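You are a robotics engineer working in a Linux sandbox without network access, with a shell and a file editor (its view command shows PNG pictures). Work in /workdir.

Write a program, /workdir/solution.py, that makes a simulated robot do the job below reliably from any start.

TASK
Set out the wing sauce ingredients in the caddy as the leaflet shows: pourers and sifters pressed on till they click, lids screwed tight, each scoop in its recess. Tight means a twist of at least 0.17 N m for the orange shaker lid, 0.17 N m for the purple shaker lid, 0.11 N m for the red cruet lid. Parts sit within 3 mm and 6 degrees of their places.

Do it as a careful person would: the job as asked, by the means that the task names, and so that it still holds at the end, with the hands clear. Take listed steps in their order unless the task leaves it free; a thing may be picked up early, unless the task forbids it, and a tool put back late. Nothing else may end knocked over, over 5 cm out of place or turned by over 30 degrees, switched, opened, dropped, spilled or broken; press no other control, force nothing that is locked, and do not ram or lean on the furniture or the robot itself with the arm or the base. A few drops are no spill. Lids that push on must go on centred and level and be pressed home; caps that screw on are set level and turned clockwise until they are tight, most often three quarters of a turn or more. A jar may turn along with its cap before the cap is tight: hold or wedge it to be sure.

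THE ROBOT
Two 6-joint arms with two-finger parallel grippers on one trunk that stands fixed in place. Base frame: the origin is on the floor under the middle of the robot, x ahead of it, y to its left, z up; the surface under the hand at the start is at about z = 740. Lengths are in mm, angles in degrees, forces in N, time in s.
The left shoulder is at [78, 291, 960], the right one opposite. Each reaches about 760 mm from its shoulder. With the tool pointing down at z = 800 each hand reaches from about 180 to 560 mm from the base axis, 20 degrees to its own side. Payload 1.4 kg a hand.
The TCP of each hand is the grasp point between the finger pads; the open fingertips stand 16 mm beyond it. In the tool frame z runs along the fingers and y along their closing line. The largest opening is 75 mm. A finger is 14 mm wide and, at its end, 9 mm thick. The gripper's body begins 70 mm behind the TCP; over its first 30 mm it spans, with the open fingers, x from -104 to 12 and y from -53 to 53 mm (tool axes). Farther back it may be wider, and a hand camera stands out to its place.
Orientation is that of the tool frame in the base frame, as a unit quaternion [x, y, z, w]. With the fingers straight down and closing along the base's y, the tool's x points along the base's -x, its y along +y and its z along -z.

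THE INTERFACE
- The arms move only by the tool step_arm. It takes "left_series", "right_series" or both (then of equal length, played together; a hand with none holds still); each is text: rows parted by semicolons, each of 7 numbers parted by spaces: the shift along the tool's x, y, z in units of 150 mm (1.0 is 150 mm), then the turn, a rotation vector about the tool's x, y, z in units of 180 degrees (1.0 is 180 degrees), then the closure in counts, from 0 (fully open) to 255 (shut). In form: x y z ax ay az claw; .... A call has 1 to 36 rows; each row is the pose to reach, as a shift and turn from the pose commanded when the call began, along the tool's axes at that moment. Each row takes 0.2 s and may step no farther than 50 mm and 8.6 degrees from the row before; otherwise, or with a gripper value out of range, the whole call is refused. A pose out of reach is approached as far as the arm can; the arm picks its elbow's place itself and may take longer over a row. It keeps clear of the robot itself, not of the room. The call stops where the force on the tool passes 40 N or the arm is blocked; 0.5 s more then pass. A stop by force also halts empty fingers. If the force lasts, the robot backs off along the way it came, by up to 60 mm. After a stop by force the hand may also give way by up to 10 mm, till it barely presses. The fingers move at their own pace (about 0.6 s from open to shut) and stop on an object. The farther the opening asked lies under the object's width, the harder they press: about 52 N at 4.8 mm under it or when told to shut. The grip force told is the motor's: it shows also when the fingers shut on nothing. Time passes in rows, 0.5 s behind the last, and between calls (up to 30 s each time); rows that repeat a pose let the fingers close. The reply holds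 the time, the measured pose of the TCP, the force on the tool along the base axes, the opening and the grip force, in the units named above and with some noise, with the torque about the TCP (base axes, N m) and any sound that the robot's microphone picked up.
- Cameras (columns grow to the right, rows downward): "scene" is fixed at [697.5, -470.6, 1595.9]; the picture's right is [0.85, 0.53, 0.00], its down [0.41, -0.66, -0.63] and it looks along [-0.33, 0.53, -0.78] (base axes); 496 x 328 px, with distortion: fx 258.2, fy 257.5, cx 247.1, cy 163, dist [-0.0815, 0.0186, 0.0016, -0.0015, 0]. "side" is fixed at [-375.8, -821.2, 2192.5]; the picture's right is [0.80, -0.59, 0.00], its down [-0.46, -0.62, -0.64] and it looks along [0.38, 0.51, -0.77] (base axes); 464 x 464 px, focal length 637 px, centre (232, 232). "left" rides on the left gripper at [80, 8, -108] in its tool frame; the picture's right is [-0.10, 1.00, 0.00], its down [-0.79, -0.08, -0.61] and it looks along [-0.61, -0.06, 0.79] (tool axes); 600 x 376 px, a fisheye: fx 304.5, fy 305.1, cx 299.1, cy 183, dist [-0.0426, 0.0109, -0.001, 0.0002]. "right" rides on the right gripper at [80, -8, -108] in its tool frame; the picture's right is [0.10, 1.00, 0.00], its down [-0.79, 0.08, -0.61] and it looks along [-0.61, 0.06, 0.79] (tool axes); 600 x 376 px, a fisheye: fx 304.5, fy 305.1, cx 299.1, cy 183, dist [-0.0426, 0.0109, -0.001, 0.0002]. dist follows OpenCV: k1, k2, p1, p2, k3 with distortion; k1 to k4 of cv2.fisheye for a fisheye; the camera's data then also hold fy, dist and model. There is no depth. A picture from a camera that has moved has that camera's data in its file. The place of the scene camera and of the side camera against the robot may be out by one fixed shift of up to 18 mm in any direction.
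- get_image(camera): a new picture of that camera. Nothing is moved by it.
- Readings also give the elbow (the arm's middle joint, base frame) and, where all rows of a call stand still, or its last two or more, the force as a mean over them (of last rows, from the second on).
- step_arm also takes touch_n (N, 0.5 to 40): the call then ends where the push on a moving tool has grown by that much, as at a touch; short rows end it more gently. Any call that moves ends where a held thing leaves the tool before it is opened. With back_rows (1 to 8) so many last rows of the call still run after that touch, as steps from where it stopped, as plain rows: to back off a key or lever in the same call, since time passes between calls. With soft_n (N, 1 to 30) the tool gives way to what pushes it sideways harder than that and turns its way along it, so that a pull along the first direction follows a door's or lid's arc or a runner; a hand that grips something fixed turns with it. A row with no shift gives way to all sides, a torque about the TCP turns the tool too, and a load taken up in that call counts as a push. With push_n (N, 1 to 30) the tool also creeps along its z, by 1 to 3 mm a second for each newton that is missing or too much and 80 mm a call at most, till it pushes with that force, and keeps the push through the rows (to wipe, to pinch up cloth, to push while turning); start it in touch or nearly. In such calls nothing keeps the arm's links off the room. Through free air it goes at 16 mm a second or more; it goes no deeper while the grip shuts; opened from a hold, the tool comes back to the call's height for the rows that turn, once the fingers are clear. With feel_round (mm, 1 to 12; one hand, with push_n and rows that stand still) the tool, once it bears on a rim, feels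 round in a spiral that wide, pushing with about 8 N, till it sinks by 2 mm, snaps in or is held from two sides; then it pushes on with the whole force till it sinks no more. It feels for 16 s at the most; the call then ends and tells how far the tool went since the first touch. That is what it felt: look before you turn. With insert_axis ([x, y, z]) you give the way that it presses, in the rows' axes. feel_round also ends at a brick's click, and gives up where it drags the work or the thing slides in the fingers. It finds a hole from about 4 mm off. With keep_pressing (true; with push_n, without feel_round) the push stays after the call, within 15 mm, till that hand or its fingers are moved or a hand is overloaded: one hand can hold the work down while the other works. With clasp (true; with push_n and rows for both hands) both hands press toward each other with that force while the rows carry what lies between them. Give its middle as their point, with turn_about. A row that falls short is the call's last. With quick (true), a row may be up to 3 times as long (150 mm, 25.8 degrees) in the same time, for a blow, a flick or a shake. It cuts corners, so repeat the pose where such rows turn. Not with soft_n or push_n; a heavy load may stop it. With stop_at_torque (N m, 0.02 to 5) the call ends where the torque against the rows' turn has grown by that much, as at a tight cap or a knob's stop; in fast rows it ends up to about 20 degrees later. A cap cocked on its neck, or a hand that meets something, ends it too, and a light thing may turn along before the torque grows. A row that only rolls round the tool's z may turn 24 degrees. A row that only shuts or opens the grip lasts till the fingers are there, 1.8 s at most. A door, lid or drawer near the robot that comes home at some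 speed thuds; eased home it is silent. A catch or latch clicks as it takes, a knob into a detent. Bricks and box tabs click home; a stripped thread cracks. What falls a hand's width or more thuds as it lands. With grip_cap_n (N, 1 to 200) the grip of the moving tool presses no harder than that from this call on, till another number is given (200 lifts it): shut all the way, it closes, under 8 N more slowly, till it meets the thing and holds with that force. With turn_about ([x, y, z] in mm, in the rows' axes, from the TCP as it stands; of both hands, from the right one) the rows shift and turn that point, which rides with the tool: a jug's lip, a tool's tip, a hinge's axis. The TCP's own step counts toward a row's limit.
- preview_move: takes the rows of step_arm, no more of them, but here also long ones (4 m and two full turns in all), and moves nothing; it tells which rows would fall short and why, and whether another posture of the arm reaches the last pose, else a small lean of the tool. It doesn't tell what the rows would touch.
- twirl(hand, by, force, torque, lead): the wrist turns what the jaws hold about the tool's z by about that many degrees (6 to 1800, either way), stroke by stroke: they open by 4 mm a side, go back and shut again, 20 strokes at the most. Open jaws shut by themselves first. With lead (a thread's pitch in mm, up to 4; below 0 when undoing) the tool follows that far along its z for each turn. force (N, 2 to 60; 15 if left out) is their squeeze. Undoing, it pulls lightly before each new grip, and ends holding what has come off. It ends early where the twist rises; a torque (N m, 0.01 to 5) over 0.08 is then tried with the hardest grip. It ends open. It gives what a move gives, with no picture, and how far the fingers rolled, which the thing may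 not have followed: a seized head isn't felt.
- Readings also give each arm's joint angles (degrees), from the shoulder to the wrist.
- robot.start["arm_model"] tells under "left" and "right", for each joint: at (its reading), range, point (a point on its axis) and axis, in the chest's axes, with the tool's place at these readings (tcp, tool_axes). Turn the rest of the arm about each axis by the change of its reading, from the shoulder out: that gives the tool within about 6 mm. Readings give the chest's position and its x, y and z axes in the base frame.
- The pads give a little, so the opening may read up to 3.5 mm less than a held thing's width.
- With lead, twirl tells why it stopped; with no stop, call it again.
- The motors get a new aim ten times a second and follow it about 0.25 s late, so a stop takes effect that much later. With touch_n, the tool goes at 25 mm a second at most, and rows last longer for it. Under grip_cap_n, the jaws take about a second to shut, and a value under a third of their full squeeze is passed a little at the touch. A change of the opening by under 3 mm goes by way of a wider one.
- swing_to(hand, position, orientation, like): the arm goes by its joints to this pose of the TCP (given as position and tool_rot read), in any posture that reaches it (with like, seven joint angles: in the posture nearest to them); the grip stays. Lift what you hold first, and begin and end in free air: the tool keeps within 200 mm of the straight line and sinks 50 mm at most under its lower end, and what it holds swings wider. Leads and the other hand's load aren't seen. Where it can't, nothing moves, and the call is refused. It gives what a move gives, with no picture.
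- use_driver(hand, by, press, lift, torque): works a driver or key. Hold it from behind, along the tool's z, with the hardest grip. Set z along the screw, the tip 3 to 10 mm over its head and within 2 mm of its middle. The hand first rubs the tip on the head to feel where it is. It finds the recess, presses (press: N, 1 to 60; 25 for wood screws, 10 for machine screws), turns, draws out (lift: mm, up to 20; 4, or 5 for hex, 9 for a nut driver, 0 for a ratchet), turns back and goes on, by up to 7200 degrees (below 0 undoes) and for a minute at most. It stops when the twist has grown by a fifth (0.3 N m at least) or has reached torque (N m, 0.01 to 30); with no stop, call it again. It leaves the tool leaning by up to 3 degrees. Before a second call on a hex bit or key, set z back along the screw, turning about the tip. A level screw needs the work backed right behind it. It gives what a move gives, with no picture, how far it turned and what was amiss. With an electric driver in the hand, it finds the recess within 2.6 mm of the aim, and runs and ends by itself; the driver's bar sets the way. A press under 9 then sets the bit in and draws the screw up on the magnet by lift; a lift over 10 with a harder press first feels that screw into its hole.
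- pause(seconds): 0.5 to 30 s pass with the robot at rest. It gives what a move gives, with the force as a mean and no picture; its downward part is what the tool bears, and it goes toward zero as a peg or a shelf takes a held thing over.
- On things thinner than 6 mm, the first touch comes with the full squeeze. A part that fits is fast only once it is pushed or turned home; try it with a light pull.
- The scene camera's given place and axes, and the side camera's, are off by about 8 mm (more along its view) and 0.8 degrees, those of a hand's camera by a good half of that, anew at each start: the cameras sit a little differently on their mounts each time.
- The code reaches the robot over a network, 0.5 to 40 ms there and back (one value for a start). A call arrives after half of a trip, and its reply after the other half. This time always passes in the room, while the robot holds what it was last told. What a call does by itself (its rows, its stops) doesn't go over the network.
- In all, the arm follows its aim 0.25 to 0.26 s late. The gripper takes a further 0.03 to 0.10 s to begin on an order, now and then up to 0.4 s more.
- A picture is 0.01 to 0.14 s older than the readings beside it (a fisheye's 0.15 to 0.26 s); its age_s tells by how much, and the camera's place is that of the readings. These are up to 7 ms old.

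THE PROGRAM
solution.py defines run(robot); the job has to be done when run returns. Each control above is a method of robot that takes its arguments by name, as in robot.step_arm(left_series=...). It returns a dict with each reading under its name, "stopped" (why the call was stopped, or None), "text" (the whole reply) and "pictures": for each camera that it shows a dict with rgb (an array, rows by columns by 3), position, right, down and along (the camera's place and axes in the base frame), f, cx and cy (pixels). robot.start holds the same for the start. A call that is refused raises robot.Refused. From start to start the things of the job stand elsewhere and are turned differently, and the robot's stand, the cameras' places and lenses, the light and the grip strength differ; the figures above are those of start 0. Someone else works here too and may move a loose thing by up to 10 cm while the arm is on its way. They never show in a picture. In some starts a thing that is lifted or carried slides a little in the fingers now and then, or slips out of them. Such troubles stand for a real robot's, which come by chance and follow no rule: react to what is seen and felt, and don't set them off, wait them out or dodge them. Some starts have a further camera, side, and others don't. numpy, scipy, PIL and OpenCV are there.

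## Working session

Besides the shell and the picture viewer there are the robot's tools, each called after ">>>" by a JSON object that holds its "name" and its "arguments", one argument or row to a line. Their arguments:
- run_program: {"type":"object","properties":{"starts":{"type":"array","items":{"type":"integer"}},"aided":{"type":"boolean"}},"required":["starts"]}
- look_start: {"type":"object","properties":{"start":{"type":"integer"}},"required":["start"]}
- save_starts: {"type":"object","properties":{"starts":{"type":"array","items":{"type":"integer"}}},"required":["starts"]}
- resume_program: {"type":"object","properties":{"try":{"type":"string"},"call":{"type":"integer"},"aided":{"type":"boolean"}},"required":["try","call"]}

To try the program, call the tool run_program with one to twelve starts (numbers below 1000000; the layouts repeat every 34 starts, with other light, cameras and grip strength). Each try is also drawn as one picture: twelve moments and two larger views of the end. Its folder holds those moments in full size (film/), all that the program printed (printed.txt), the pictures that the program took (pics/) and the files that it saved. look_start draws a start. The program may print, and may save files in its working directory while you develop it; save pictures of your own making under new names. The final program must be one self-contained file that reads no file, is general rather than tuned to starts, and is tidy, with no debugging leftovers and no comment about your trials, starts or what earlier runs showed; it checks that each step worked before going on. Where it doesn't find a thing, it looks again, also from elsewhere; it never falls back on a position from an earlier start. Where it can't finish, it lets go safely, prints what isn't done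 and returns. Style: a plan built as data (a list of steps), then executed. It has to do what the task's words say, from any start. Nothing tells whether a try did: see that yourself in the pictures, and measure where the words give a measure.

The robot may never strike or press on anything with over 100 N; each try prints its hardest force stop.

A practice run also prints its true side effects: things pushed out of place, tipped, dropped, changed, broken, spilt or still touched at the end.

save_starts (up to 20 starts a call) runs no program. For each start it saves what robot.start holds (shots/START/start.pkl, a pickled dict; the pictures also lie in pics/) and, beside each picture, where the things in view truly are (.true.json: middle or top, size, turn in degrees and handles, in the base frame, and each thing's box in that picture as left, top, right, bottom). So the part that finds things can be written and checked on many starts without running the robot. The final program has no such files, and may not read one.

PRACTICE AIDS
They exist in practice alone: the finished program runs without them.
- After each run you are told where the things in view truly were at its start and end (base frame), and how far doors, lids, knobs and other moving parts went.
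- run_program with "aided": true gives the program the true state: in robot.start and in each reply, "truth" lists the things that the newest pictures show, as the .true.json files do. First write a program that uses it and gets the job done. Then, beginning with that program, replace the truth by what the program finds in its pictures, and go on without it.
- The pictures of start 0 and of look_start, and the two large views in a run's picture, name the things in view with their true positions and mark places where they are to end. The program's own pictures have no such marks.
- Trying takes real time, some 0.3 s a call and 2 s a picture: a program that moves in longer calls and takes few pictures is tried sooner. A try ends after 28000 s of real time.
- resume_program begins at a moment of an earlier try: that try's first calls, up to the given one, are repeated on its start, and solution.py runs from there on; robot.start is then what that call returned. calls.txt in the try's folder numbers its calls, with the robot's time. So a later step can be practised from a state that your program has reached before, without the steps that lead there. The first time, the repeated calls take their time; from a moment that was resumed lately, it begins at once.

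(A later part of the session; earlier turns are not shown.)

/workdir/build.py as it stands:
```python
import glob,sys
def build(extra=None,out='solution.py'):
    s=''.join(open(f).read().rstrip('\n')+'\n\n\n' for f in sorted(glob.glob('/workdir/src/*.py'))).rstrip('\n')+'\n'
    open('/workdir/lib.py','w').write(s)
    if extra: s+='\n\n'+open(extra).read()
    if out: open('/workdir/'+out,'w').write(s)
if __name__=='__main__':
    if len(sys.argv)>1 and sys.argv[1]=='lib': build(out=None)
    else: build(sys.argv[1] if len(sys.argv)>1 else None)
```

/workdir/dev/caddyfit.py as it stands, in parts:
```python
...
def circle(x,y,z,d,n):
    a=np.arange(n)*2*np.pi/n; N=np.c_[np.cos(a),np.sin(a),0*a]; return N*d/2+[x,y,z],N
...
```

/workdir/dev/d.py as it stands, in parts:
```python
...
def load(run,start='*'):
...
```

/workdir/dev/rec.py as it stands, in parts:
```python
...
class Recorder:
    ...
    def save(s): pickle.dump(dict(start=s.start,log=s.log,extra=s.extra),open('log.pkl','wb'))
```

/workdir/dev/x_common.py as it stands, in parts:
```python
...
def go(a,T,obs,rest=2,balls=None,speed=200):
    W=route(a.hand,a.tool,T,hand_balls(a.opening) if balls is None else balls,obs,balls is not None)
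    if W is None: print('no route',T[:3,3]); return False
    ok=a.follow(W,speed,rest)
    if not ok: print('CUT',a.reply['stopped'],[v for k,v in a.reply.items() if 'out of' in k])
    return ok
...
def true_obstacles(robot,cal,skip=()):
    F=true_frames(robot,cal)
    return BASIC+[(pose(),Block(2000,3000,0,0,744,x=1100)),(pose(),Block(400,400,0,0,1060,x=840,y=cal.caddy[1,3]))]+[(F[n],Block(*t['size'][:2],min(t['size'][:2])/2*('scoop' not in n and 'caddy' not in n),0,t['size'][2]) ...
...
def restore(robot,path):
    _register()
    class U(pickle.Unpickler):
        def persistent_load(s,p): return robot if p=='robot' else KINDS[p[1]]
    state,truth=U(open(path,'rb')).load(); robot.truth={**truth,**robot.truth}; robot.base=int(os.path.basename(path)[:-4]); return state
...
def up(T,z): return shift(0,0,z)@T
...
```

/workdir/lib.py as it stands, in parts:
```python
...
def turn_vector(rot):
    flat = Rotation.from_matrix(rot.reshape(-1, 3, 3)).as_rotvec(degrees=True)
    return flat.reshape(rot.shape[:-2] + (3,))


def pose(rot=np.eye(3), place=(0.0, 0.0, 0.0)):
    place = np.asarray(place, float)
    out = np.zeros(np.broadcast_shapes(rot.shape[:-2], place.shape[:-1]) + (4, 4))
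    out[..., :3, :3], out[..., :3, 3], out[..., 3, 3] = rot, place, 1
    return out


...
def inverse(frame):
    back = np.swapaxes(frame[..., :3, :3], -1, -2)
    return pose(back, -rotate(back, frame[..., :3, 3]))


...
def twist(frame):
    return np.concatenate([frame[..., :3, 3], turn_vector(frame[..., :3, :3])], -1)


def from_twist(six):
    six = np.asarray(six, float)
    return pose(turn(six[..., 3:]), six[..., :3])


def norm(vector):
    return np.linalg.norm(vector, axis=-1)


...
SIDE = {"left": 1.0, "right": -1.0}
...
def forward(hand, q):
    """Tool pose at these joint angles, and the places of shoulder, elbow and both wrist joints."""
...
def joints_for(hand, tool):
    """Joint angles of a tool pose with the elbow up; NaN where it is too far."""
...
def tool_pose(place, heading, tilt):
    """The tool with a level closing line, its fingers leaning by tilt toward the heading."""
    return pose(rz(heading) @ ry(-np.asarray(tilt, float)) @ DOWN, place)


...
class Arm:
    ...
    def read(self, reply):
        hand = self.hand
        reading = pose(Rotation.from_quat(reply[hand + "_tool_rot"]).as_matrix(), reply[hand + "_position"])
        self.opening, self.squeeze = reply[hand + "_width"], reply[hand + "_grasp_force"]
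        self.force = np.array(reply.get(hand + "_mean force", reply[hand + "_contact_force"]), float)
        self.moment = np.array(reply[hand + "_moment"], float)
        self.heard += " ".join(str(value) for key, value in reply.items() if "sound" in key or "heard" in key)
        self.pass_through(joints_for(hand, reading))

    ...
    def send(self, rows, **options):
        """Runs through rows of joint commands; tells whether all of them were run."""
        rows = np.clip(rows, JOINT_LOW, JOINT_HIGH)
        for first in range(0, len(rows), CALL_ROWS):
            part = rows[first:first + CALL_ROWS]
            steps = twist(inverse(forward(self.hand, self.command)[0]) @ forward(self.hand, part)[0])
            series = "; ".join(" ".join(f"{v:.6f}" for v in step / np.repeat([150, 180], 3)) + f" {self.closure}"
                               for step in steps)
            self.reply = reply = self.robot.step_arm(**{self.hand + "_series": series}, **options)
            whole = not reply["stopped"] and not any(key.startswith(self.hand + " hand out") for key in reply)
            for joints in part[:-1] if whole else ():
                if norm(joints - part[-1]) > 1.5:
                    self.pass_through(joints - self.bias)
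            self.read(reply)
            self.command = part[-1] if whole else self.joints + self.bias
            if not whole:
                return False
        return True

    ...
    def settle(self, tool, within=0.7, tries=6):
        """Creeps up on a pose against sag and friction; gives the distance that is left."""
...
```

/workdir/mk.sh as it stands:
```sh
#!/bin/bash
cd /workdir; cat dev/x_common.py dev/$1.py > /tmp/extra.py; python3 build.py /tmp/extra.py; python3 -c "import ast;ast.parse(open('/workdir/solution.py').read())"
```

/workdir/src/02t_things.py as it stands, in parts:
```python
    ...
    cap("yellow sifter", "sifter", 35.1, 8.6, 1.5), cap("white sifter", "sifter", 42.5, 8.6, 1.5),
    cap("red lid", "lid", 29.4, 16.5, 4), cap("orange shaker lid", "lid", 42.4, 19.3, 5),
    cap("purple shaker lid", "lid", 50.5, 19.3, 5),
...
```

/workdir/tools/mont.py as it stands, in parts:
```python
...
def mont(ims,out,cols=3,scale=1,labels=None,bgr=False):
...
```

```bash
cd /workdir && cat runs/018_start0/printed.txt | cut -c1-220
```

```text
===== white sifter
   see white sifter d [0.58 0.02 0.59 0.17 0.22 0.  ] sup 0.86 seen 1.00
settle 1.0160799313785231
settle 4.582471452304085
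   see white sifter d [ 0.19 -0.73 -1.33  0.2   0.12 -0.  ] sup 0.78 seen 1.00
settle 4.147505437108692
at         tool [442.05 -69.43 764.8 ] F [-3.8 -3.1 18.8] M [0.6  0.42 0.21] w 60.8 0.0  []
shut       tool [441.22 -64.02 764.79] F [-4.22 -2.47 18.69] M [0.4  0.33 0.15] w 41.0 51.4  []
   see white sifter d [-6.38 -2.97 -0.92  0.01 -0.17 -0.  ] sup 0.82 seen 0.89
held [-2.57  3.92  3.65  0.49  1.37  0.34]
lifted     tool [425.64 -77.97 770.94] F [0.  1.5 0.5] M [ 0.1   0.01 -0.02] w 41.0 51.0  []
   see white sifter d [-0.17  0.35 -0.31 -0.05 -0.48  0.  ] sup 0.91 seen 0.89
settle 1.2905638929222114
   caddy d [-0.79 -1.19  0.55  0.03  0.1   0.12] sup 0.91 seen 0.39 sur 1.4
   see white sifter d [-0.51 -0.69 -0.35  0.07 -0.08  0.  ] sup 0.17 seen 0.93
   bottle [62.35 74.87 10.01 -0.    0.02 -0.36] 0.5983927396928556 0.9136316337148805
settle 6.264402075118606
   caddy d [ 1.04  0.93 -0.14  0.08  0.01 -0.06] sup 0.92 seen 0.35 sur 1.8
   see white sifter d [-0.71 -0.7  -0.28  0.13 -0.09  0.  ] sup 0.23 seen 0.93
   bottle [62.77 74.98 10.   -0.    0.04 -0.67] 0.6326145586514221 0.8553590010405828
settle 2.1617727133535722
   caddy d [-0.61 -0.21  0.96  0.06  0.12  0.05] sup 0.89 seen 0.41 sur 1.4
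   see white sifter d [-0.16  0.19  0.12 -0.14 -0.03 -0.  ] sup 0.25 seen 0.93
   bottle [62.34 75.04 10.01  0.    0.05 -0.7 ] 0.7040730309888733 0.4973985431841831
settle 1.6214164459037193 [ 0.66  0.32  1.47  0.06 -0.25 -0.12]
over       tool [445.78  96.73 872.81] F [-0.2 -1.  -2.1] M [0.01 0.   0.01] w 0.2 37.0  []
down       tool [448.5   99.61 860.76] F [-0.6 -0.4  0.4] M [-0.03  0.04 -0.01] w 0.2 36.9 stopped in row 8 (right hand): the force on the tool changed by as muc []
   rel [-1.56  3.9  -6.58  0.6   0.07 -0.1 ]
CHECKPOINT white sifter touch 386
press 5    tool [447.91  99.46 859.53] F [0.45 0.25 5.13] M [ 0.01 -0.01 -0.01] w 0.2 36.5  []
   rel [-1.45  3.25 -7.82  0.51 -0.23 -0.25]
press 10   tool [446.77  99.44 858.27] F [ 0.16 -0.01  8.58] M [-0.02 -0.02  0.04] w 0.2 36.9  []
   rel [-1.67  2.04 -9.08  0.28 -0.33  0.21]
press 15   tool [445.84  98.48 856.12] F [-0.78 -0.79 13.94] M [0.02 0.01 0.  ] w 0.2 36.8  []
   rel [ -0.53   0.69 -11.25  -0.21  -1.41   0.43]
press 20   tool [444.79  98.37 854.46] F [ 0.35  0.18 18.38] M [ 0.06 -0.01 -0.01] w 0.2 37.0  []
   rel [ -0.67  -0.47 -12.9   -0.48  -1.46   0.62]
press 25   tool [442.39  97.91 851.49] F [ 0.21  0.51 23.22] M [-0.01 -0.04 -0.02] w 0.2 37.0  []
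   rel [ -0.5   -3.14 -15.87  -1.03  -2.24   1.1 ]
press 30   tool [448.95 101.79 860.19] F [ 0.65  1.48 26.17] M [ 0.   -0.01  0.  ] w 0.2 36.9 stopped in row 4 (right hand): the arm was blocked (hand on something  [('stops so far', 1)]
   rel [-2.92  4.97 -7.2   0.89 -1.49  0.63]
   caddy d [-0.18 -0.54 -0.4   0.04 -0.01  0.07] sup 0.64 seen 0.70 sur 0.9
   see white sifter d [-0.44 -0.01  0.04 -0.6   0.55 -0.  ] sup 0.75 seen 1.00
[  0.31  -0.89 -16.93  -1.42  -2.01   0.69]
CHECKPOINT white sifter 399
===== beige pourer
   see beige pourer d [-4.21 -1.2   0.73 -0.07  0.1   0.  ] sup 0.72 seen 1.00
settle 0.3758616856733989
settle 1.2754111074691246
   see beige pourer d [ 0.77 -0.65  1.12  0.17  0.01  0.  ] sup 0.57 seen 1.00
settle 0.43848732169819404
at         tool [498.61 -89.04 764.43] F [-0.2  0.8  0. ] M [ 0.01  0.01 -0.02] w 50.2 0.0  [('stops so far', 1)]
shut       tool [498.49 -88.71 764.93] F [0.31 0.15 0.02] M [ 0.03 -0.01 -0.02] w 30.0 51.9  [('stops so far', 1)]
   see beige pourer d [ 0.   -0.96  0.31  0.24 -0.12 -0.  ] sup 0.59 seen 0.78
held [-0.03  0.77  0.53  0.05 -0.11 -0.02]
lifted     tool [496.81 -91.76 813.76] F [-0.5 -0.5 -1.1] M [ 0.02 -0.03  0.03] w 30.0 51.9  [('stops so far', 1)]
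   see beige pourer d [-0.39 -0.18 -0.05  1.07 -0.47  0.  ] sup 0.78 seen 0.78
settle 1.704190838856207
   caddy d [0. 0. 0. 0. 0. 0.] sup 0.00 seen 0.00 sur 0.0
   see beige pourer d [ 0.11  0.02  0.01  0.03  0.06 -0.  ] sup 0.65 seen 0.78
   bottle [-64.89  76.49  10.13  -0.01   0.03 133.99] 0.7076315188161449 0.5785714285714286
settle 1.8695450636047122
   caddy d [-0.87  0.04  0.8   0.02  0.13 -0.01] sup 0.60 seen 0.03 sur 0.8
   see beige pourer d [ 0.16  0.2  -0.   -0.01  0.15  0.  ] sup 0.64 seen 0.77
   bottle [-63.68  74.25  10.04   0.08   0.03 134.01] 0.7523886257336496 0.75
settle 1.0340337343576964
   caddy d [-0.68 -1.28  0.41 -0.12  0.07  0.04] sup 0.70 seen 0.07 sur 1.5
   see beige pourer d [0.06 0.21 0.02 0.06 0.1  0.  ] sup 0.67 seen 0.77
   bottle [-63.1   73.96  10.07   0.14   0.03 134.03] 0.7735686726163382 0.6871428571428572
settle 1.137011261997286 [-0.65  0.85  0.46  0.05  0.08 -0.32]
over       tool [441.02 216.38 899.31] F [-0.3  0.1 -0.3] M [ 0.   -0.02 -0.01] w 30.0 52.0  [('stops so far', 1)]
down       tool [442.65 220.97 884.63] F [-0.9 -0.8  0.9] M [ 0.02  0.01 -0.02] w 30.0 52.2  [('stops so far', 1)]
   rel [ -0.9   -4.52 -10.01  -1.44   0.4   -0.02]
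CHECKPOINT beige pourer touch 463
press 5    tool [441.34 219.7  881.54] F [-0.41 -0.66  6.54] M [-0.02  0.02  0.02] w 30.0 51.9  [('stops so far', 1)]
   rel [ -0.05  -2.75 -13.17  -0.92   0.56   0.12]
press 10   tool [439.04 218.67 878.34] F [ 0.08 -1.28 10.5 ] M [-0.08  0.1   0.01] w 30.0 52.3  [('heard', 'snap'), ('stops so far', 1)]
   rel [  1.91  -0.82 -16.47  -0.12   0.42   0.37]
press 15   tool [442.41 219.78 883.14] F [-0.1  -0.69 16.32] M [-0.07  0.07  0.  ] w 30.0 51.9 stopped in row 4 (right hand): the arm was blocked; the commanded pose [('stops so far', 2)]
   rel [ -1.22  -3.18 -11.53  -1.02   1.06   0.04]
   caddy d [-0.26  0.35  0.35  0.02  0.04 -0.03] sup 0.42 seen 0.10 sur 0.6
   see beige pourer d [-1.31 -0.97  2.36 -0.5  -1.01 -0.  ] sup 0.72 seen 1.00
[ -1.05  -2.66 -10.28  -0.89  -0.31   0.25]
CHECKPOINT beige pourer 472
```

```bash
cd /workdir
cat > dev/x9.py <<'E'
def run(robot):
    robot=Recorder(robot); cal,arms=restore(robot,'/workdir/runs/016_start0/ck/44.pkl'); a=arms['left']; D=[]; rng=np.random.default_rng(0)
    try:
        for P in (tool_pose([420,200,930],-10,10),tool_pose([620,300,940],0,40)):
            go(a,P,true_obstacles(robot,cal)); q0=a.command.copy(); per=np.array([28,36,44,32,40,24]); amp=np.array([.9,1.1,1.3,2.0,2.4,1.6])
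            for i in range(70):
                q=q0+amp*(2/np.pi)*np.arcsin(np.sin(2*np.pi*i/per)); a.send([q]); D.append(('ramp',q,a.joints,a.force,a.moment,a.reply['clock']))
            for i in range(5): a.read(robot.pause(seconds=2)); D.append(('wait',q,a.joints,a.force,a.moment,0))
            for i in range(30):
                q=q0+rng.uniform(-1,1,6)*amp*1.5; a.send(np.linspace(a.command,q,5)[1:]); D.append(('jump',q,a.joints,a.force,a.moment,a.reply['clock']))
        pickle.dump(D,open('D.pkl','wb'))
    finally: robot.save()
E
./mk.sh x9; python3 -c "import matplotlib; print(matplotlib.__version__)"; cat tools/plot.py | head -20
```

```text
import sys; sys.path.insert(0,'tools')
from layouts import *
col={'maple':(0,80,200),'orange':(0,140,255),'ginger':(60,180,200),'garlic':(200,100,200),'blue':(255,0,0),'white':(120,120,120),'beige':(130,170,190),'soy':(0,0,0),'purple':(150,0,120),'vinegar':(0,180,0),'yellow':(0,220,220),'bamboo':(50,130,180)}
def draw(s,k=0.3):
    im=np.full((int(850*k),int(1400*k),3),255,np.uint8)
    P=lambda x,y:(int((800-y)*k),int((850-x)*k))
    for n,t in truth(s).items():
        c=col.get(n.split()[0],(90,30,0)); x,y,_=t['centre']; a=np.radians(t['yaw']); w,h,_=t['size']
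        R=np.array([[np.cos(a),-np.sin(a)],[np.sin(a),np.cos(a)]])
        if 'scoop' in n or n.split()[0] in('bamboo','maple','garlic','ginger'):
            pts=[P(*(np.array([x,y])+R@np.array([i*w/2,j*h/2]))) for i,j in((1,1),(1,-1),(-1,-1),(-1,1))]
            cv2.polylines(im,[np.array(pts)],True,c,1)
            if 'scoop' in n or 'caddy' in n:
                cv2.circle(im,P(*(np.array([x,y])+R@np.array([0,h/2-15]))),3,c,-1)
        else: cv2.circle(im,P(x,y),int(w/2*k),c,-1)
    for sy in(300,-300):
        cv2.circle(im,P(60,sy),4,(0,0,255),-1); cv2.circle(im,P(60,sy),int(560*k),(200,200,255),1)
    cv2.putText(im,str(s),(5,20),0,0.7,(0,0,0),2); cv2.rectangle(im,(0,0),(im.shape[1]-1,im.shape[0]-1),(0,0,0),1)
    return im
ims=[draw(s) for s in range(34)]; ims.append(ims[0]*0)Traceback (most recent call last):
  File "<string>", line 1, in <module>
    import matplotlib; print(matplotlib.__version__)
    ^^^^^^^^^^^^^^^^^
ModuleNotFoundError: No module named 'matplotlib'
```

>>> {"name": "resume_program", "arguments": {
  "try": "016_start0",
  "call": 44,
  "aided": true
}}

```text
start 0: the program ran to its end; ended at 277 s after 212 calls; force stops 0; side effects: none; picture: runs/019_start0/film.png
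truly, at the start (base frame, mm): bamboo caddy middle [380.0, 159.0, 757.0], turned -91.0 degrees; soy cruet middle [434.0, 489.0, 805.0], turned -63.0 degrees; vinegar cruet middle [303.0, 439.0, 807.0], turned 92.0 degrees; ginger shaker middle [295.0, 616.0, 784.0], turned 0.0 degrees; garlic shaker middle [614.0, 501.0, 787.0], turned -62.0 degrees; maple cruet middle [528.0, 499.0, 808.0], turned 59.0 degrees; half tablespoon scoop middle [345.0, -57.0, 752.0], turned -99.0 degrees; half teaspoon scoop middle [402.0, -312.0, 748.0], turned -61.0 degrees; teaspoon scoop middle [264.0, -183.0, 752.0], turned -73.0 degrees; tablespoon scoop middle [220.0, -35.0, 750.0], turned -180.0 degrees; blue pourer middle [277.0, -313.0, 754.0], turned 118.0 degrees; beige pourer middle [528.0, -92.0, 758.0], turned 131.0 degrees; yellow sifter middle [528.0, -316.0, 745.0], turned -118.0 degrees; orange shaker lid middle [540.0, 106.0, 750.0], turned 82.0 degrees; white sifter middle [455.0, -72.0, 749.0], turned -90.0 degrees; purple shaker lid middle [620.0, -169.0, 750.0], turned -39.0 degrees
truly, at the end (base frame, mm): bamboo caddy middle [380.0, 159.0, 757.0], turned -91.0 degrees; soy cruet middle [434.0, 489.0, 805.0], turned -63.0 degrees; vinegar cruet middle [303.0, 439.0, 807.0], turned 92.0 degrees; ginger shaker middle [295.0, 616.0, 784.0], turned 0.0 degrees; garlic shaker middle [614.0, 501.0, 787.0], turned -62.0 degrees; maple cruet middle [528.0, 499.0, 808.0], turned 59.0 degrees; half tablespoon scoop middle [345.0, -57.0, 752.0], turned -99.0 degrees; half teaspoon scoop middle [402.0, -312.0, 748.0], turned -61.0 degrees; teaspoon scoop middle [264.0, -183.0, 752.0], turned -73.0 degrees; tablespoon scoop middle [220.0, -35.0, 750.0], turned -180.0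 degrees; blue pourer middle [277.0, -313.0, 754.0], turned 118.0 degrees; beige pourer middle [528.0, -92.0, 758.0], turned 131.0 degrees; yellow sifter middle [528.0, -316.0, 745.0], turned -118.0 degrees; orange shaker lid middle [540.0, 106.0, 750.0], turned 82.0 degrees; white sifter middle [455.0, -72.0, 749.0], turned -90.0 degrees; purple shaker lid middle [620.0, -169.0, 750.0], turned -39.0 degrees
```

```bash
cd /workdir && cat > tools/chart.py <<'E'
import cv2,numpy as np
COL=[(200,0,0),(0,0,220),(0,150,0),(150,0,150),(0,140,200),(90,90,90)]
def chart(series,title='',w=420,h=230,dots=False):
    im=np.full((h,w,3),255,np.uint8); X=np.concatenate([s[0] for s in series]); Y=np.concatenate([s[1] for s in series]); x0,x1,y0,y1=X.min(),X.max()+1e-9,Y.min(),Y.max()+1e-9
    P=lambda x,y:np.stack([40+(np.asarray(x)-x0)/(x1-x0)*(w-50),h-18-(np.asarray(y)-y0)/(y1-y0)*(h-40)],-1).astype(np.int32)
    if y0<0<y1: cv2.polylines(im,[P([x0,x1],[0,0])],False,(200,200,200))
    for i,(x,y) in enumerate(series):
        if not dots: cv2.polylines(im,[P(x,y)],False,COL[i%6],1,cv2.LINE_AA)
        for p in P(x,y): cv2.circle(im,tuple(map(int,p)),2 if dots else 1,COL[i%6],-1)
    for t,p in ((f'{y1:.2f}',(0,28)),(f'{y0:.2f}',(0,h-18)),(f'{x0:.2f}',(35,h-3)),(f'{x1:.2f}',(w-50,h-3)),(title,(80,14))): cv2.putText(im,t,p,0,.4,(0,0,0),1,cv2.LINE_AA)
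    return im[...,::-1]
E
cat > /tmp/v.py <<'E'
import sys; sys.path.insert(0,'/workdir/dev')
from d import *
from chart import chart
D=pickle.load(open('runs/019_start0/D.pkl','rb')); ims=[]
for blk in (0,1):
    d=D[105*blk:105*blk+105]; C=np.array([x[1] for x in d]); Q=np.array([x[2] for x in d]); t=np.arange(105)
    for j in range(6): ims.append(chart([(t[:75],C[:75,j]-C[0,j]),(t[:75],Q[:75,j]-C[0,j]),(t[:75],(C-Q)[:75,j])],f'J{j+1}'))
    for j in range(6): ims.append(chart([((C[75:]-Q[74:-1])[:,j],(C-Q)[75:,j])],f'J{j+1} jump: final err vs initial err',dots=True))
mont(ims,'view/a.png',3,labels=['']*24)
E
python3 /tmp/v.py
```

```text
(no output)
```

View /workdir/view/a.png

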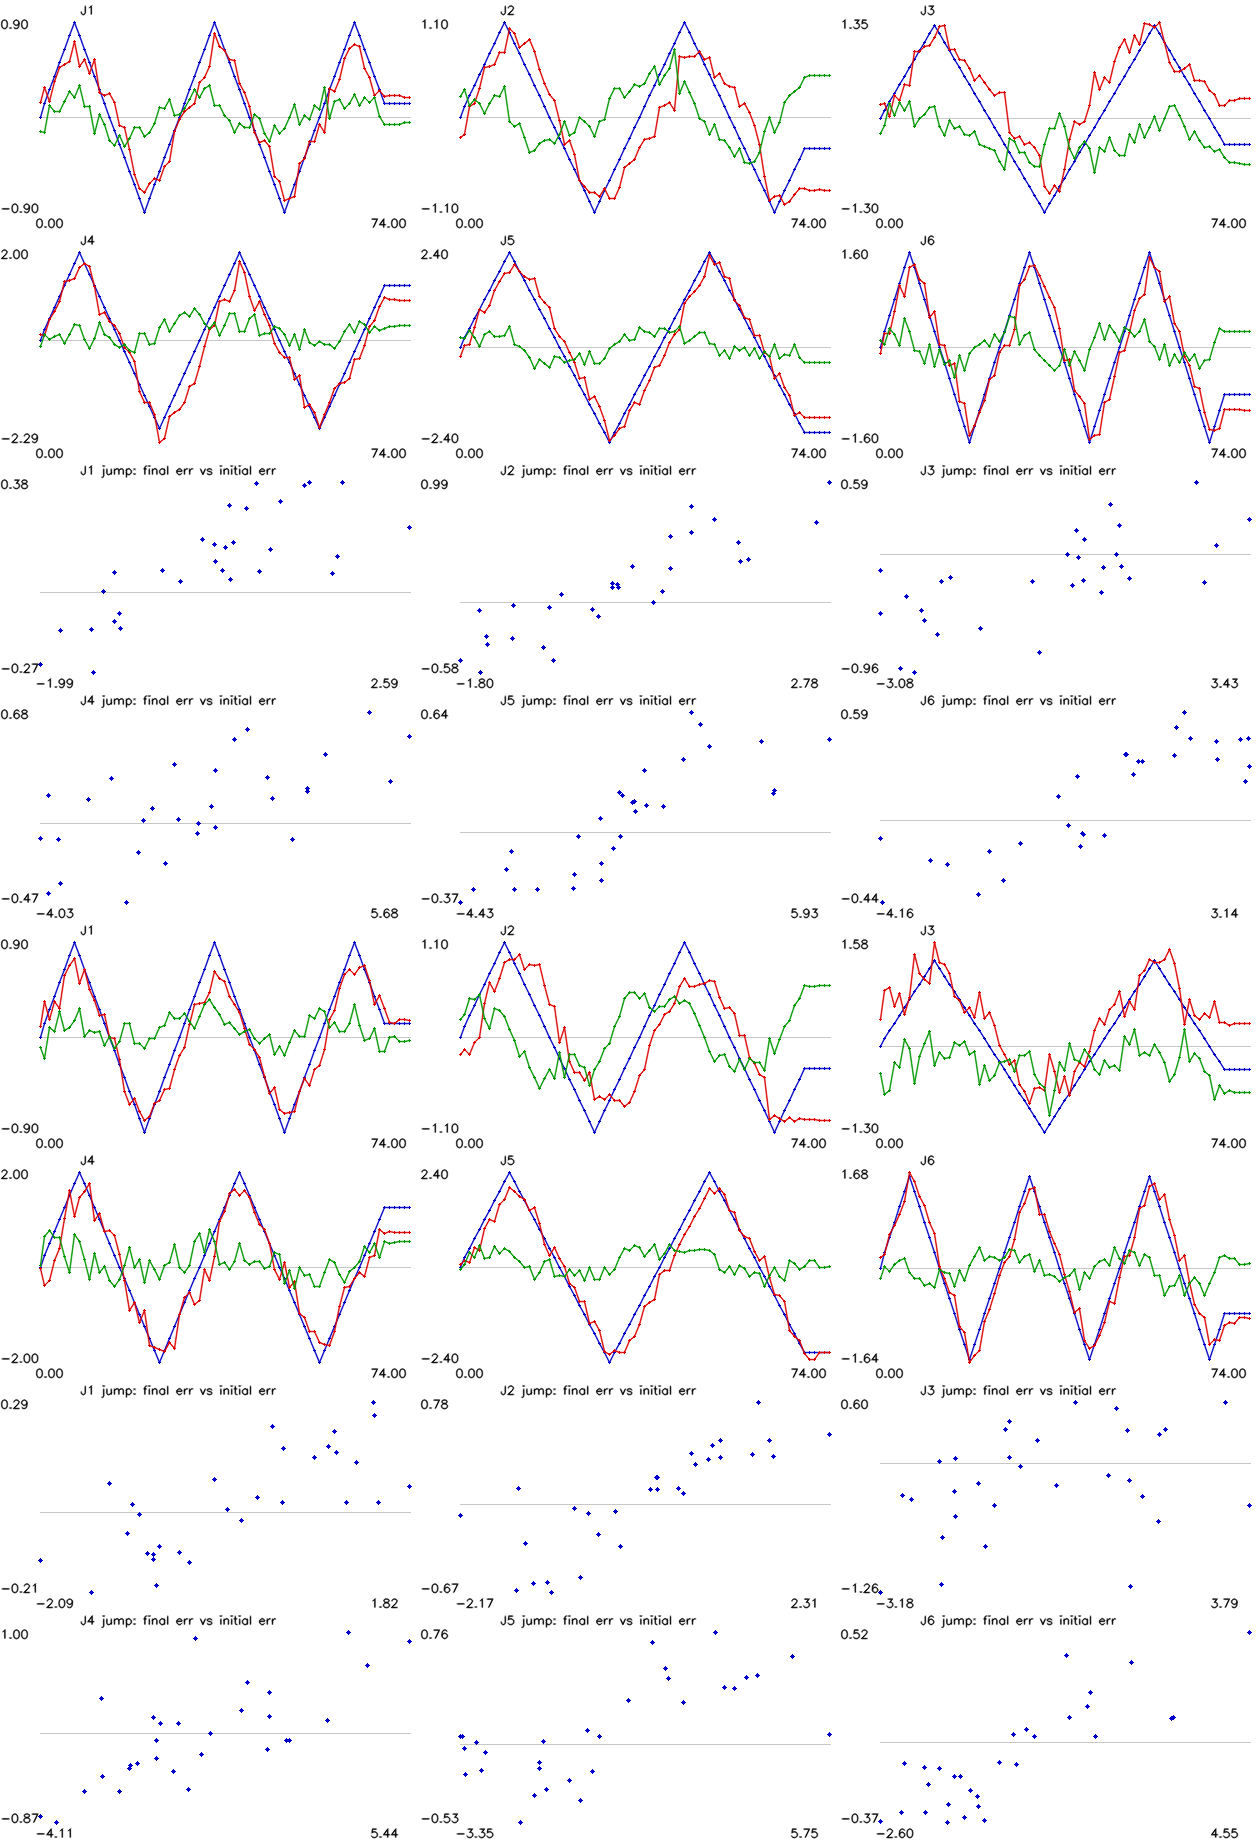

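```bash
cd /workdir && cat > /tmp/v.py <<'E'
import sys; sys.path.insert(0,'/workdir/dev')
from d import *
D=pickle.load(open('runs/019_start0/D.pkl','rb')); L=pickle.load(open('runs/019_start0/log.pkl','rb'))['log']
for i in range(0,34):
    r=L[i+1][2]; J=np.array(r['left_joint angles'])[[0,1,3,4,5,6]]; d=D[i]
    print(i,'%.1f'%r['clock'],'cmd',d[1]-D[0][1],'J',J-D[0][1],'err',twist(inverse(forward('left',d[1])[0])@forward('left',d[2])[0]))
print(L[5][1])
E
python3 /tmp/v.py
```

```text
0 67.5 cmd [0. 0. 0. 0. 0. 0.] J [ 0.11 -0.2   0.25  0.09 -0.18 -0.19] err [ 1.38 -1.41 -0.88  0.26  0.12  0.25]
1 68.2 cmd [0.13 0.12 0.12 0.25 0.24 0.27] J [ 0.21 -0.1   0.05  0.19  0.02  0.11] err [-0.46 -1.59 -1.56  0.26 -0.34  0.18]
2 68.9 cmd [0.26 0.24 0.24 0.5  0.48 0.53] J [ 0.11 -0.    0.15  0.29  0.12  0.31] err [-1.46 -0.36 -1.52  0.43 -0.33  0.2 ]
3 69.7 cmd [0.39 0.37 0.35 0.75 0.72 0.8 ] J [0.31 0.3  0.15 0.79 0.42 0.61] err [-0.89 -0.25 -1.34  0.25 -0.31  0.15]
4 70.4 cmd [0.51 0.49 0.47 1.   0.96 1.07] J [0.51 0.3  0.35 0.89 0.92 1.01] err [-2.02  0.14 -1.64  0.05 -0.5  -0.03]
5 71.1 cmd [0.64 0.61 0.59 1.25 1.2  1.33] J [0.51 0.6  0.45 1.29 0.92 0.91] err [-0.38  0.38 -0.68  0.3  -0.05  0.34]
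6 71.8 cmd [0.77 0.73 0.71 1.5  1.44 1.6 ] J [0.51 0.5  0.55 1.29 1.02 1.31] err [-2.19  0.45 -1.66  0.42 -0.5   0.01]
7 72.5 cmd [0.9  0.86 0.83 1.75 1.68 1.33] J [0.81 0.5  1.05 1.29 1.42 1.41] err [-1.31  0.29 -0.83  0.28 -0.46 -0.25]
8 73.2 cmd [0.77 0.98 0.95 2.   1.92 1.07] J [0.51 0.7  1.05 1.59 1.72 1.11] err [-1.94  0.97 -1.15  0.27 -0.56 -0.37]
9 74.0 cmd [0.64 1.1  1.06 1.75 2.16 0.8 ] J [0.51 0.7  1.05 1.69 1.92 1.01] err [-0.88 -0.41 -2.31  0.32 -0.39 -0.38]
10 74.7 cmd [0.51 0.98 1.18 1.5  2.4  0.53] J [0.41 1.   1.05 1.69 1.92 0.51] err [ 0.04 -0.8  -0.41  0.49  0.11 -0.05]
11 75.4 cmd [0.39 0.86 1.3  1.25 2.16 0.27] J [0.51 1.   1.05 1.29 2.02 0.61] err [-0.83 -1.53  0.03  0.09 -0.1  -0.18]
12 76.2 cmd [0.26 0.73 1.18 1.   1.92 0.  ] J [0.21 0.9  1.15 0.69 1.92 0.11] err [-1.05 -0.02  1.14  0.03 -0.23 -0.08]
13 76.9 cmd [ 0.13  0.61  1.06  0.75  1.68 -0.27] J [0.21 0.9  1.15 0.69 1.82 0.11] err [ 1.19 -0.42  2.33 -0.1   0.34 -0.22]
14 77.7 cmd [ 0.    0.49  0.95  0.5   1.44 -0.53] J [ 0.21  0.8   1.15  0.29  1.72 -0.29] err [ 0.57 -0.88  2.6  -0.25  0.34 -0.  ]
15 78.4 cmd [-0.13  0.37  0.83  0.25  1.2  -0.8 ] J [ 0.11  0.8   0.85  0.39  1.72 -0.39] err [ 1.87 -0.52  2.75 -0.53  0.58 -0.25]
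16 79.1 cmd [-0.26  0.24  0.71  0.    0.96 -1.07] J [-0.09  0.6   0.85  0.19  1.32 -0.99] err [ 1.86 -0.24  2.12 -0.33  0.56  0.04]
17 79.8 cmd [-0.39  0.12  0.59 -0.25  0.72 -1.33] J [-0.09  0.4   0.75 -0.11  1.12 -0.89] err [ 2.11 -0.91  2.29 -0.39  0.55 -0.1 ]
18 80.5 cmd [-0.51  0.    0.47 -0.5   0.48 -1.6 ] J [-0.39  0.2   0.75 -0.31  0.92 -1.49] err [ 2.68  0.17  2.18 -0.51  0.68  0.09]
19 81.2 cmd [-0.64 -0.12  0.35 -0.75  0.24 -1.33] J [-0.49  0.1   0.65 -0.51  0.52 -1.29] err [ 2.76  0.16  2.31 -0.25  0.76  0.09]
20 82.0 cmd [-0.77 -0.24  0.24 -1.    0.   -1.07] J [-0.69 -0.1   0.65 -1.21  0.22 -1.09] err [ 1.75  0.25  2.6  -0.27  0.39  0.13]
21 82.7 cmd [-0.9  -0.37  0.12 -1.25 -0.24 -0.8 ] J [-0.69 -0.3   0.45 -1.41  0.22 -0.89] err [ 1.69  0.08  1.78 -0.36  0.28  0.28]
22 83.4 cmd [-0.77 -0.49  0.   -1.5  -0.48 -0.53] J [-0.59 -0.3   0.45 -1.41 -0.08 -0.49] err [ 3.18  0.23  2.66 -0.35  0.71  0.15]
23 84.1 cmd [-0.64 -0.61 -0.12 -1.75 -0.72 -0.27] J [-0.59 -0.4   0.35 -1.61 -0.38 -0.49] err [ 3.17  0.91  2.57 -0.35  0.68  0.26]
24 84.9 cmd [-0.51 -0.73 -0.24 -2.   -0.96  0.  ] J [-0.59 -0.7   0.35 -2.31 -0.88 -0.09] err [ 2.09  1.35  2.25 -0.21  0.29  0.01]
25 85.7 cmd [-0.39 -0.86 -0.35 -1.75 -1.2   0.27] J [-0.49 -0.8   0.35 -2.21 -0.78  0.01] err [ 2.03  2.27  3.06 -0.48  0.26  0.15]
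26 86.4 cmd [-0.26 -0.98 -0.47 -1.5  -1.44  0.53] J [-0.39 -0.8  -0.25 -1.61 -1.28  0.11] err [ 0.77  1.98  1.76 -0.17  0.16  0.35]
27 87.1 cmd [-0.13 -1.1  -0.59 -1.25 -1.68  0.8 ] J [-0.09 -0.9  -0.25 -1.61 -1.28  0.41] err [ 0.52  1.82  2.78 -0.44  0.13  0.49]
28 87.8 cmd [ 0.   -0.98 -0.71 -1.   -1.92  1.07] J [ 0.01 -0.9  -0.35 -1.51 -1.48  1.01] err [ 0.21  1.51  2.38 -0.41 -0.08  0.02]
29 88.5 cmd [ 0.13 -0.86 -0.83 -0.75 -2.16  1.33] J [ 0.01 -0.9  -0.25 -1.41 -1.88  1.21] err [-0.15  1.63  2.29 -0.3  -0.17  0.12]
30 89.2 cmd [ 0.26 -0.73 -0.95 -0.5  -2.4   1.6 ] J [ 0.11 -0.9  -0.45 -0.91 -2.28  1.31] err [ 0.56  1.56  1.13 -0.07 -0.16  0.09]
31 90.0 cmd [ 0.39 -0.61 -1.06 -0.25 -2.16  1.33] J [ 0.11 -0.9  -0.45 -0.91 -2.18  1.31] err [-0.13  1.55  0.71  0.05 -0.39 -0.28]
32 90.7 cmd [ 0.51 -0.49 -1.18  0.   -1.92  1.07] J [ 0.31 -0.8  -0.45 -0.61 -2.08  1.11] err [ 0.49  0.84  0.66  0.12 -0.25 -0.31]
33 91.4 cmd [ 0.64 -0.37 -1.3   0.25 -1.68  0.8 ] J [ 0.31 -0.7  -0.75 -0.31 -2.08  1.01] err [-0.16  0.71  0.04  0.29 -0.23 -0.47]
{'left_series': '0.012774 -0.001327 0.006403 -0.001446 0.002599 -0.000753 0'}
```

```bash
cd /workdir && cat > /tmp/v.py <<'E'
import sys; sys.path.insert(0,'/workdir/dev')
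from d import *
from scipy.optimize import least_squares
def P(r,h): return pose(Rotation.from_quat(r[h+'_tool_rot']).as_matrix(),r[h+'_position'])
for run in ['015_start0','012_start30']+[f'014_start{s}' for s in (1,2,3,7,9,12)]:
    L=pickle.load(open(f'runs/{run}/log.pkl','rb'))
    for h in SIDE:
        cmd=P(L['start'],h); U=[];Q=[];Dr=[]; d=np.zeros(6); Fs=[]
        for i,(n,k,r,_) in enumerate(L['log']):
            if n=='step_arm' and h+'_series' in k:
                rows=np.array([x.split() for x in k[h+'_series'].split(';')],float)[:,:6]*np.repeat([150,180],3); W=cmd@from_twist(rows); q=joints_for(h,np.concatenate([cmd[None],W]))
                for dq in np.diff(q,axis=0): d=np.clip(d+dq/0.3,-1,1)
                cmd=W[-1]
                if r['stopped']: break
                if i+1<len(L['log']) and L['log'][i+1][0]=='pause': r=L['log'][i+1][2]; U.append(cmd); Q.append(joints_for(h,P(r,h))); Dr.append(d); Fs.append(r[h+'_mean force'])
        U,Q,Dr=map(np.array,(U,Q,Dr))
        f=lambda p:(joints_for(h,from_twist(p[:6])@U)-Q-p[6:12]*Dr)
        p=least_squares(lambda p:np.r_[np.nan_to_num(f(p)).ravel(),p[:3]*.02,p[3:6]*.1],np.zeros(12),loss='soft_l1',f_scale=.2).x
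        print(run,h[0],len(U),'E',p[:6],'band',p[6:],'res',np.nanstd(f(p),0),'F',np.std(Fs,0))
E
python3 /tmp/v.py
```

```text
015_start0 l 31 E [-0.26 -0.66 -0.51 -0.06 -0.01 -0.09] band [0.11 0.39 0.28 0.2  0.22 0.24] res [0.13 0.19 0.39 0.37 0.16 0.13] F [0.73 0.4  0.25]
015_start0 r 55 E [ 0.91  0.48 -0.23  0.02 -0.03 -0.01] band [0.22 0.36 0.25 0.25 0.27 0.21] res [0.12 0.28 0.55 0.33 0.14 0.16] F [0.72 0.44 0.2 ]Traceback (most recent call last):
  File "/tmp/v.py", line 18, in <module>
    p=least_squares(lambda p:np.r_[np.nan_to_num(f(p)).ravel(),p[:3]*.02,p[3:6]*.1],np.zeros(12),loss='soft_l1',f_scale=.2).x
      ~~~~~~~~~~~~~^^^^^^^^^^^^^^^^^^^^^^^^^^^^^^^^^^^^^^^^^^^^^^^^^^^^^^^^^^^^^^^^^^^^^^^^^^^^^^^^^^^^^^^^^^^^^^^^^^^^^^^^
    return func(*args, **kwargs)
    vector_fun = VectorFunction(
        fun_wrapped,
    ...<6 lines>...
        workers=workers
    )
    self._update_fun()
    ~~~~~~~~~~~~~~~~^^
    self.f = self.fun_wrapped(xp_copy(self.x))
             ~~~~~~~~~~~~~~~~^^^^^^^^^^^^^^^^^
    return np.atleast_1d(self.fun(x))
                         ~~~~~~~~^^^
    return self.f(x, *self.args, **self.kwargs)
           ~~~~~~^^^^^^^^^^^^^^^^^^^^^^^^^^^^^^
  File "/tmp/v.py", line 18, in <lambda>
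    p=least_squares(lambda p:np.r_[np.nan_to_num(f(p)).ravel(),p[:3]*.02,p[3:6]*.1],np.zeros(12),loss='soft_l1',f_scale=.2).x
                                                 ~^^^
  File "/tmp/v.py", line 17, in <lambda>
    f=lambda p:(joints_for(h,from_twist(p[:6])@U)-Q-p[6:12]*Dr)
                             ~~~~~~~~~~~~~~~~~^~
ValueError: matmul: Input operand 1 has a mismatch in its core dimension 0, with gufunc signature (n?,k),(k,m?)->(n?,m?) (size 0 is different from 4)
```

```bash
cd /workdir && sed -i "s/'012_start30'\]/]/; s/\['015_start0',\]/[]/" /tmp/v.py && python3 /tmp/v.py
```

```text
014_start1 l 11 E [-5.84  0.46  0.09  0.02  0.28  0.09] band [0.18 0.41 0.07 0.17 0.13 0.19] res [0.16 0.19 0.46 0.31 0.1  0.11] F [0.7  0.57 0.37]
014_start1 r 11 E [-1.05 -0.91 -0.02 -0.06  0.07 -0.1 ] band [0.2  0.33 0.31 0.18 0.19 0.1 ] res [0.14 0.19 0.44 0.25 0.11 0.13] F [0.47 0.43 0.26]
014_start2 l 11 E [ 0.64  0.54 -0.72  0.04 -0.04  0.09] band [0.17 0.21 0.11 0.07 0.26 0.19] res [0.09 0.09 0.22 0.17 0.12 0.21] F [0.48 0.37 0.26]
014_start2 r 11 E [-6.06 -3.97 -0.73 -0.18  0.25  0.06] band [0.2  0.36 0.28 0.15 0.31 0.19] res [0.13 0.4  0.79 0.55 0.16 0.27] F [0.52 0.5  0.26]
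014_start3 l 11 E [-0.98 -3.23  0.65 -0.16  0.04  0.08] band [0.18 0.33 0.22 0.28 0.09 0.17] res [0.07 0.18 0.32 0.17 0.11 0.16] F [0.59 0.4  0.27]
014_start3 r 11 E [-1.92 -3.24 -0.45 -0.09  0.06  0.2 ] band [0.16 0.44 0.44 0.32 0.07 0.16] res [0.11 0.21 0.32 0.23 0.2  0.17] F [0.54 0.45 0.22]
014_start7 l 11 E [-4.    1.07 -0.59  0.05  0.17 -0.04] band [0.16 0.39 0.22 0.23 0.23 0.16] res [0.09 0.22 0.3  0.23 0.14 0.15] F [0.71 0.5  0.4 ]
014_start7 r 11 E [ 3.73  0.59 -0.76 -0.03 -0.16 -0.09] band [0.13 0.48 0.52 0.23 0.23 0.09] res [0.09 0.2  0.31 0.25 0.23 0.22] F [0.5  0.55 0.26]
014_start9 l 11 E [-6.78  1.76  0.68  0.07  0.32 -0.1 ] band [0.2  0.34 0.4  0.34 0.16 0.25] res [0.08 0.22 0.24 0.16 0.13 0.14] F [0.35 0.29 0.22]
014_start9 r 11 E [ 0.07 -0.16  0.21  0.1   0.02  0.28] band [ 0.21  0.58  0.17  0.14  0.1  -0.08] res [0.1  0.38 0.4  0.22 0.21 0.23] F [0.5  0.53 0.44]
014_start12 l 11 E [-5.54  2.38  0.41  0.1   0.24 -0.11] band [0.17 0.25 0.2  0.27 0.21 0.28] res [0.11 0.23 0.44 0.24 0.11 0.16] F [0.66 0.44 0.29]
014_start12 r 11 E [-3.58  0.04  0.51  0.    0.14 -0.08] band [0.16 0.4  0.35 0.18 0.14 0.25] res [0.14 0.32 0.26 0.22 0.15 0.11] F [0.87 0.66 0.55]
```

```bash
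cd /workdir && cat > dev/x9.py <<'E'
FR=np.array([0.18,0.38,0.30,0.22,0.22,0.22])
def run(robot):
    robot=Recorder(robot); cal,arms=restore(robot,'/workdir/runs/016_start0/ck/44.pkl'); a=arms['left']; rng=np.random.default_rng(0)
    try:
        P=tool_pose([470,200,900],-10,15); go(a,P,true_obstacles(robot,cal)); P=forward('left',a.joints)[0]; bias=np.zeros(6)
        def to(T,n,g=0.3,k=1):
            nonlocal bias
            q=joints_for('left',T); side=np.clip((q-a.joints)/0.05,-1,1); u=q+bias+k*FR*side
            a.send(np.linspace(a.joints+bias+k*FR*side,u,n+1)[1:]); bias=bias+g*(q-a.joints); R=forward('left',a.joints)[0]
            return np.r_[R[:3,3]-T[:3,3],turn_vector(R[:3,:3]@T[:3,:3].T)]
        for i in range(6): to(P@from_twist(rng.normal(0,1,6)*[4,4,4,1,1,1]),3,.5)
        for n,k in ((1,1),(4,1),(12,1),(1,.6),(4,.6)):
            E=[]
            for i in range(10):
                G=P@from_twist(rng.normal(0,1,6)*[4,4,4,1,1,1]); E.append([to(up(G,8),n,k=k),to(up(G,8),n,k=k),to(up(G,8),n,k=k),to(up(G,6),n,k=k),to(G,n,k=k)])
            print(n,k); print(np.sqrt((np.array(E)**2).mean(0)))
        for i in range(8): a.send([a.command+1e-3*(-1)**i]); print(forward('left',a.joints)[0][:3,3])
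    finally: robot.save()
E
./mk.sh x9
```

```text
(no output)
```

>>> {"name": "resume_program", "arguments": {
  "try": "016_start0",
  "call": 44,
  "aided": true
}}

```text
start 0: the program ran to its end; ended at 431 s after 265 calls; force stops 0; side effects: none; picture: runs/020_start0/film.png
truly, at the start (base frame, mm): bamboo caddy middle [380.0, 159.0, 757.0], turned -91.0 degrees; soy cruet middle [434.0, 489.0, 805.0], turned -63.0 degrees; vinegar cruet middle [303.0, 439.0, 807.0], turned 92.0 degrees; ginger shaker middle [295.0, 616.0, 784.0], turned 0.0 degrees; garlic shaker middle [614.0, 501.0, 787.0], turned -62.0 degrees; maple cruet middle [528.0, 499.0, 808.0], turned 59.0 degrees; half tablespoon scoop middle [345.0, -57.0, 752.0], turned -99.0 degrees; half teaspoon scoop middle [402.0, -312.0, 748.0], turned -61.0 degrees; teaspoon scoop middle [264.0, -183.0, 752.0], turned -73.0 degrees; tablespoon scoop middle [220.0, -35.0, 750.0], turned -180.0 degrees; blue pourer middle [277.0, -313.0, 754.0], turned 118.0 degrees; beige pourer middle [528.0, -92.0, 758.0], turned 131.0 degrees; yellow sifter middle [528.0, -316.0, 745.0], turned -118.0 degrees; orange shaker lid middle [540.0, 106.0, 750.0], turned 82.0 degrees; white sifter middle [455.0, -72.0, 749.0], turned -90.0 degrees; purple shaker lid middle [620.0, -169.0, 750.0], turned -39.0 degrees
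truly, at the end (base frame, mm): bamboo caddy middle [380.0, 159.0, 757.0], turned -91.0 degrees; soy cruet middle [434.0, 489.0, 805.0], turned -63.0 degrees; vinegar cruet middle [303.0, 439.0, 807.0], turned 92.0 degrees; garlic shaker middle [614.0, 501.0, 787.0], turned -62.0 degrees; maple cruet middle [528.0, 499.0, 808.0], turned 59.0 degrees; half tablespoon scoop middle [345.0, -57.0, 752.0], turned -99.0 degrees; half teaspoon scoop middle [402.0, -312.0, 748.0], turned -61.0 degrees; teaspoon scoop middle [264.0, -183.0, 752.0], turned -73.0 degrees; tablespoon scoop middle [220.0, -35.0, 750.0], turned -180.0 degrees; blue pourer middle [277.0, -313.0, 754.0], turned 118.0 degrees; beige pourer middle [528.0, -92.0, 758.0], turned 131.0 degrees; yellow sifter middle [528.0, -316.0, 745.0], turned -118.0 degrees; orange shaker lid middle [540.0, 106.0, 750.0], turned 82.0 degrees; white sifter middle [455.0, -72.0, 749.0], turned -90.0 degrees; purple shaker lid middle [620.0, -169.0, 750.0], turned -39.0 degrees; red cruet lid middle [473.0, -241.0, 753.0], turned -124.0 degrees
1 1
[[0.93 1.18 0.59 0.18 0.14 0.09]
 [0.94 0.74 0.79 0.17 0.19 0.12]
 [0.84 0.92 1.12 0.13 0.2  0.14]
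 [0.82 0.77 0.99 0.18 0.16 0.15]
 [0.75 0.64 1.12 0.13 0.1  0.13]]
4 1
[[1.04 0.77 1.43 0.13 0.23 0.13]
 [0.86 1.01 1.13 0.11 0.14 0.15]
 [0.82 0.7  0.92 0.09 0.14 0.17]
 [0.74 0.79 1.39 0.13 0.18 0.18]
 [0.67 0.84 1.26 0.09 0.09 0.2 ]]
12 1
[[1.08 0.77 1.11 0.22 0.22 0.21]
 [1.49 1.02 1.97 0.09 0.3  0.17]
 [0.84 0.66 1.05 0.11 0.19 0.12]
 [0.59 1.02 1.35 0.15 0.11 0.19]
 [0.75 0.79 1.12 0.08 0.22 0.08]]
1 0.6
[[1.01 1.64 2.23 0.24 0.41 0.18]
 [0.72 0.76 0.79 0.15 0.2  0.09]
 [0.97 0.72 1.6  0.11 0.21 0.11]
 [0.81 0.47 1.21 0.11 0.23 0.11]
 [0.56 0.51 1.67 0.12 0.23 0.12]]
4 0.6
[[0.92 1.08 1.06 0.26 0.27 0.22]
 [0.7  0.5  1.2  0.21 0.2  0.14]
 [0.57 0.66 0.77 0.15 0.1  0.14]
 [0.35 0.74 0.57 0.12 0.07 0.17]
 [0.63 0.54 1.48 0.12 0.19 0.1 ]]
[478.4 186.9 901. ]
[478.4 186.9 901. ]
[478.4 186.9 901. ]
[478.4 186.9 901. ]
[478.4 186.9 900.9]
[478.3 186.9 900.9]
[478.3 186.9 900.9]
[478.3 186.9 900.8]
```

```bash
cd /workdir && sed -i 's/cap("red lid"/cap("red cruet lid"/' src/02t_things.py && cat > dev/x9.py <<'E'
def run(robot):
    robot=Recorder(robot); cal,arms=restore(robot,'/workdir/runs/016_start0/ck/44.pkl'); a=arms['left']; rng=np.random.default_rng(0)
    try:
        P=tool_pose([470,200,900],-10,15); go(a,P,true_obstacles(robot,cal))
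        for j,d,n in ((0,.025,45),(1,.04,45),(4,.06,40)):
            p0=forward('left',a.joints)[0][:3,3]; v=(forward('left',a.joints+1e-2*np.eye(6)[j])[0][:3,3]-p0)/1e-2; out=[]; off=[]
            for i in range(n):
                a.send([a.command+d*np.eye(6)[j]]); p=forward('left',a.joints)[0][:3,3]-p0; out.append(p@v/(v@v)); off.append(norm(p-out[-1]*v))
            print(j,norm(v),np.array(out)); print(np.array(off).round(1))
    finally: robot.save()
E
./mk.sh x9
```

```text
(no output)
```

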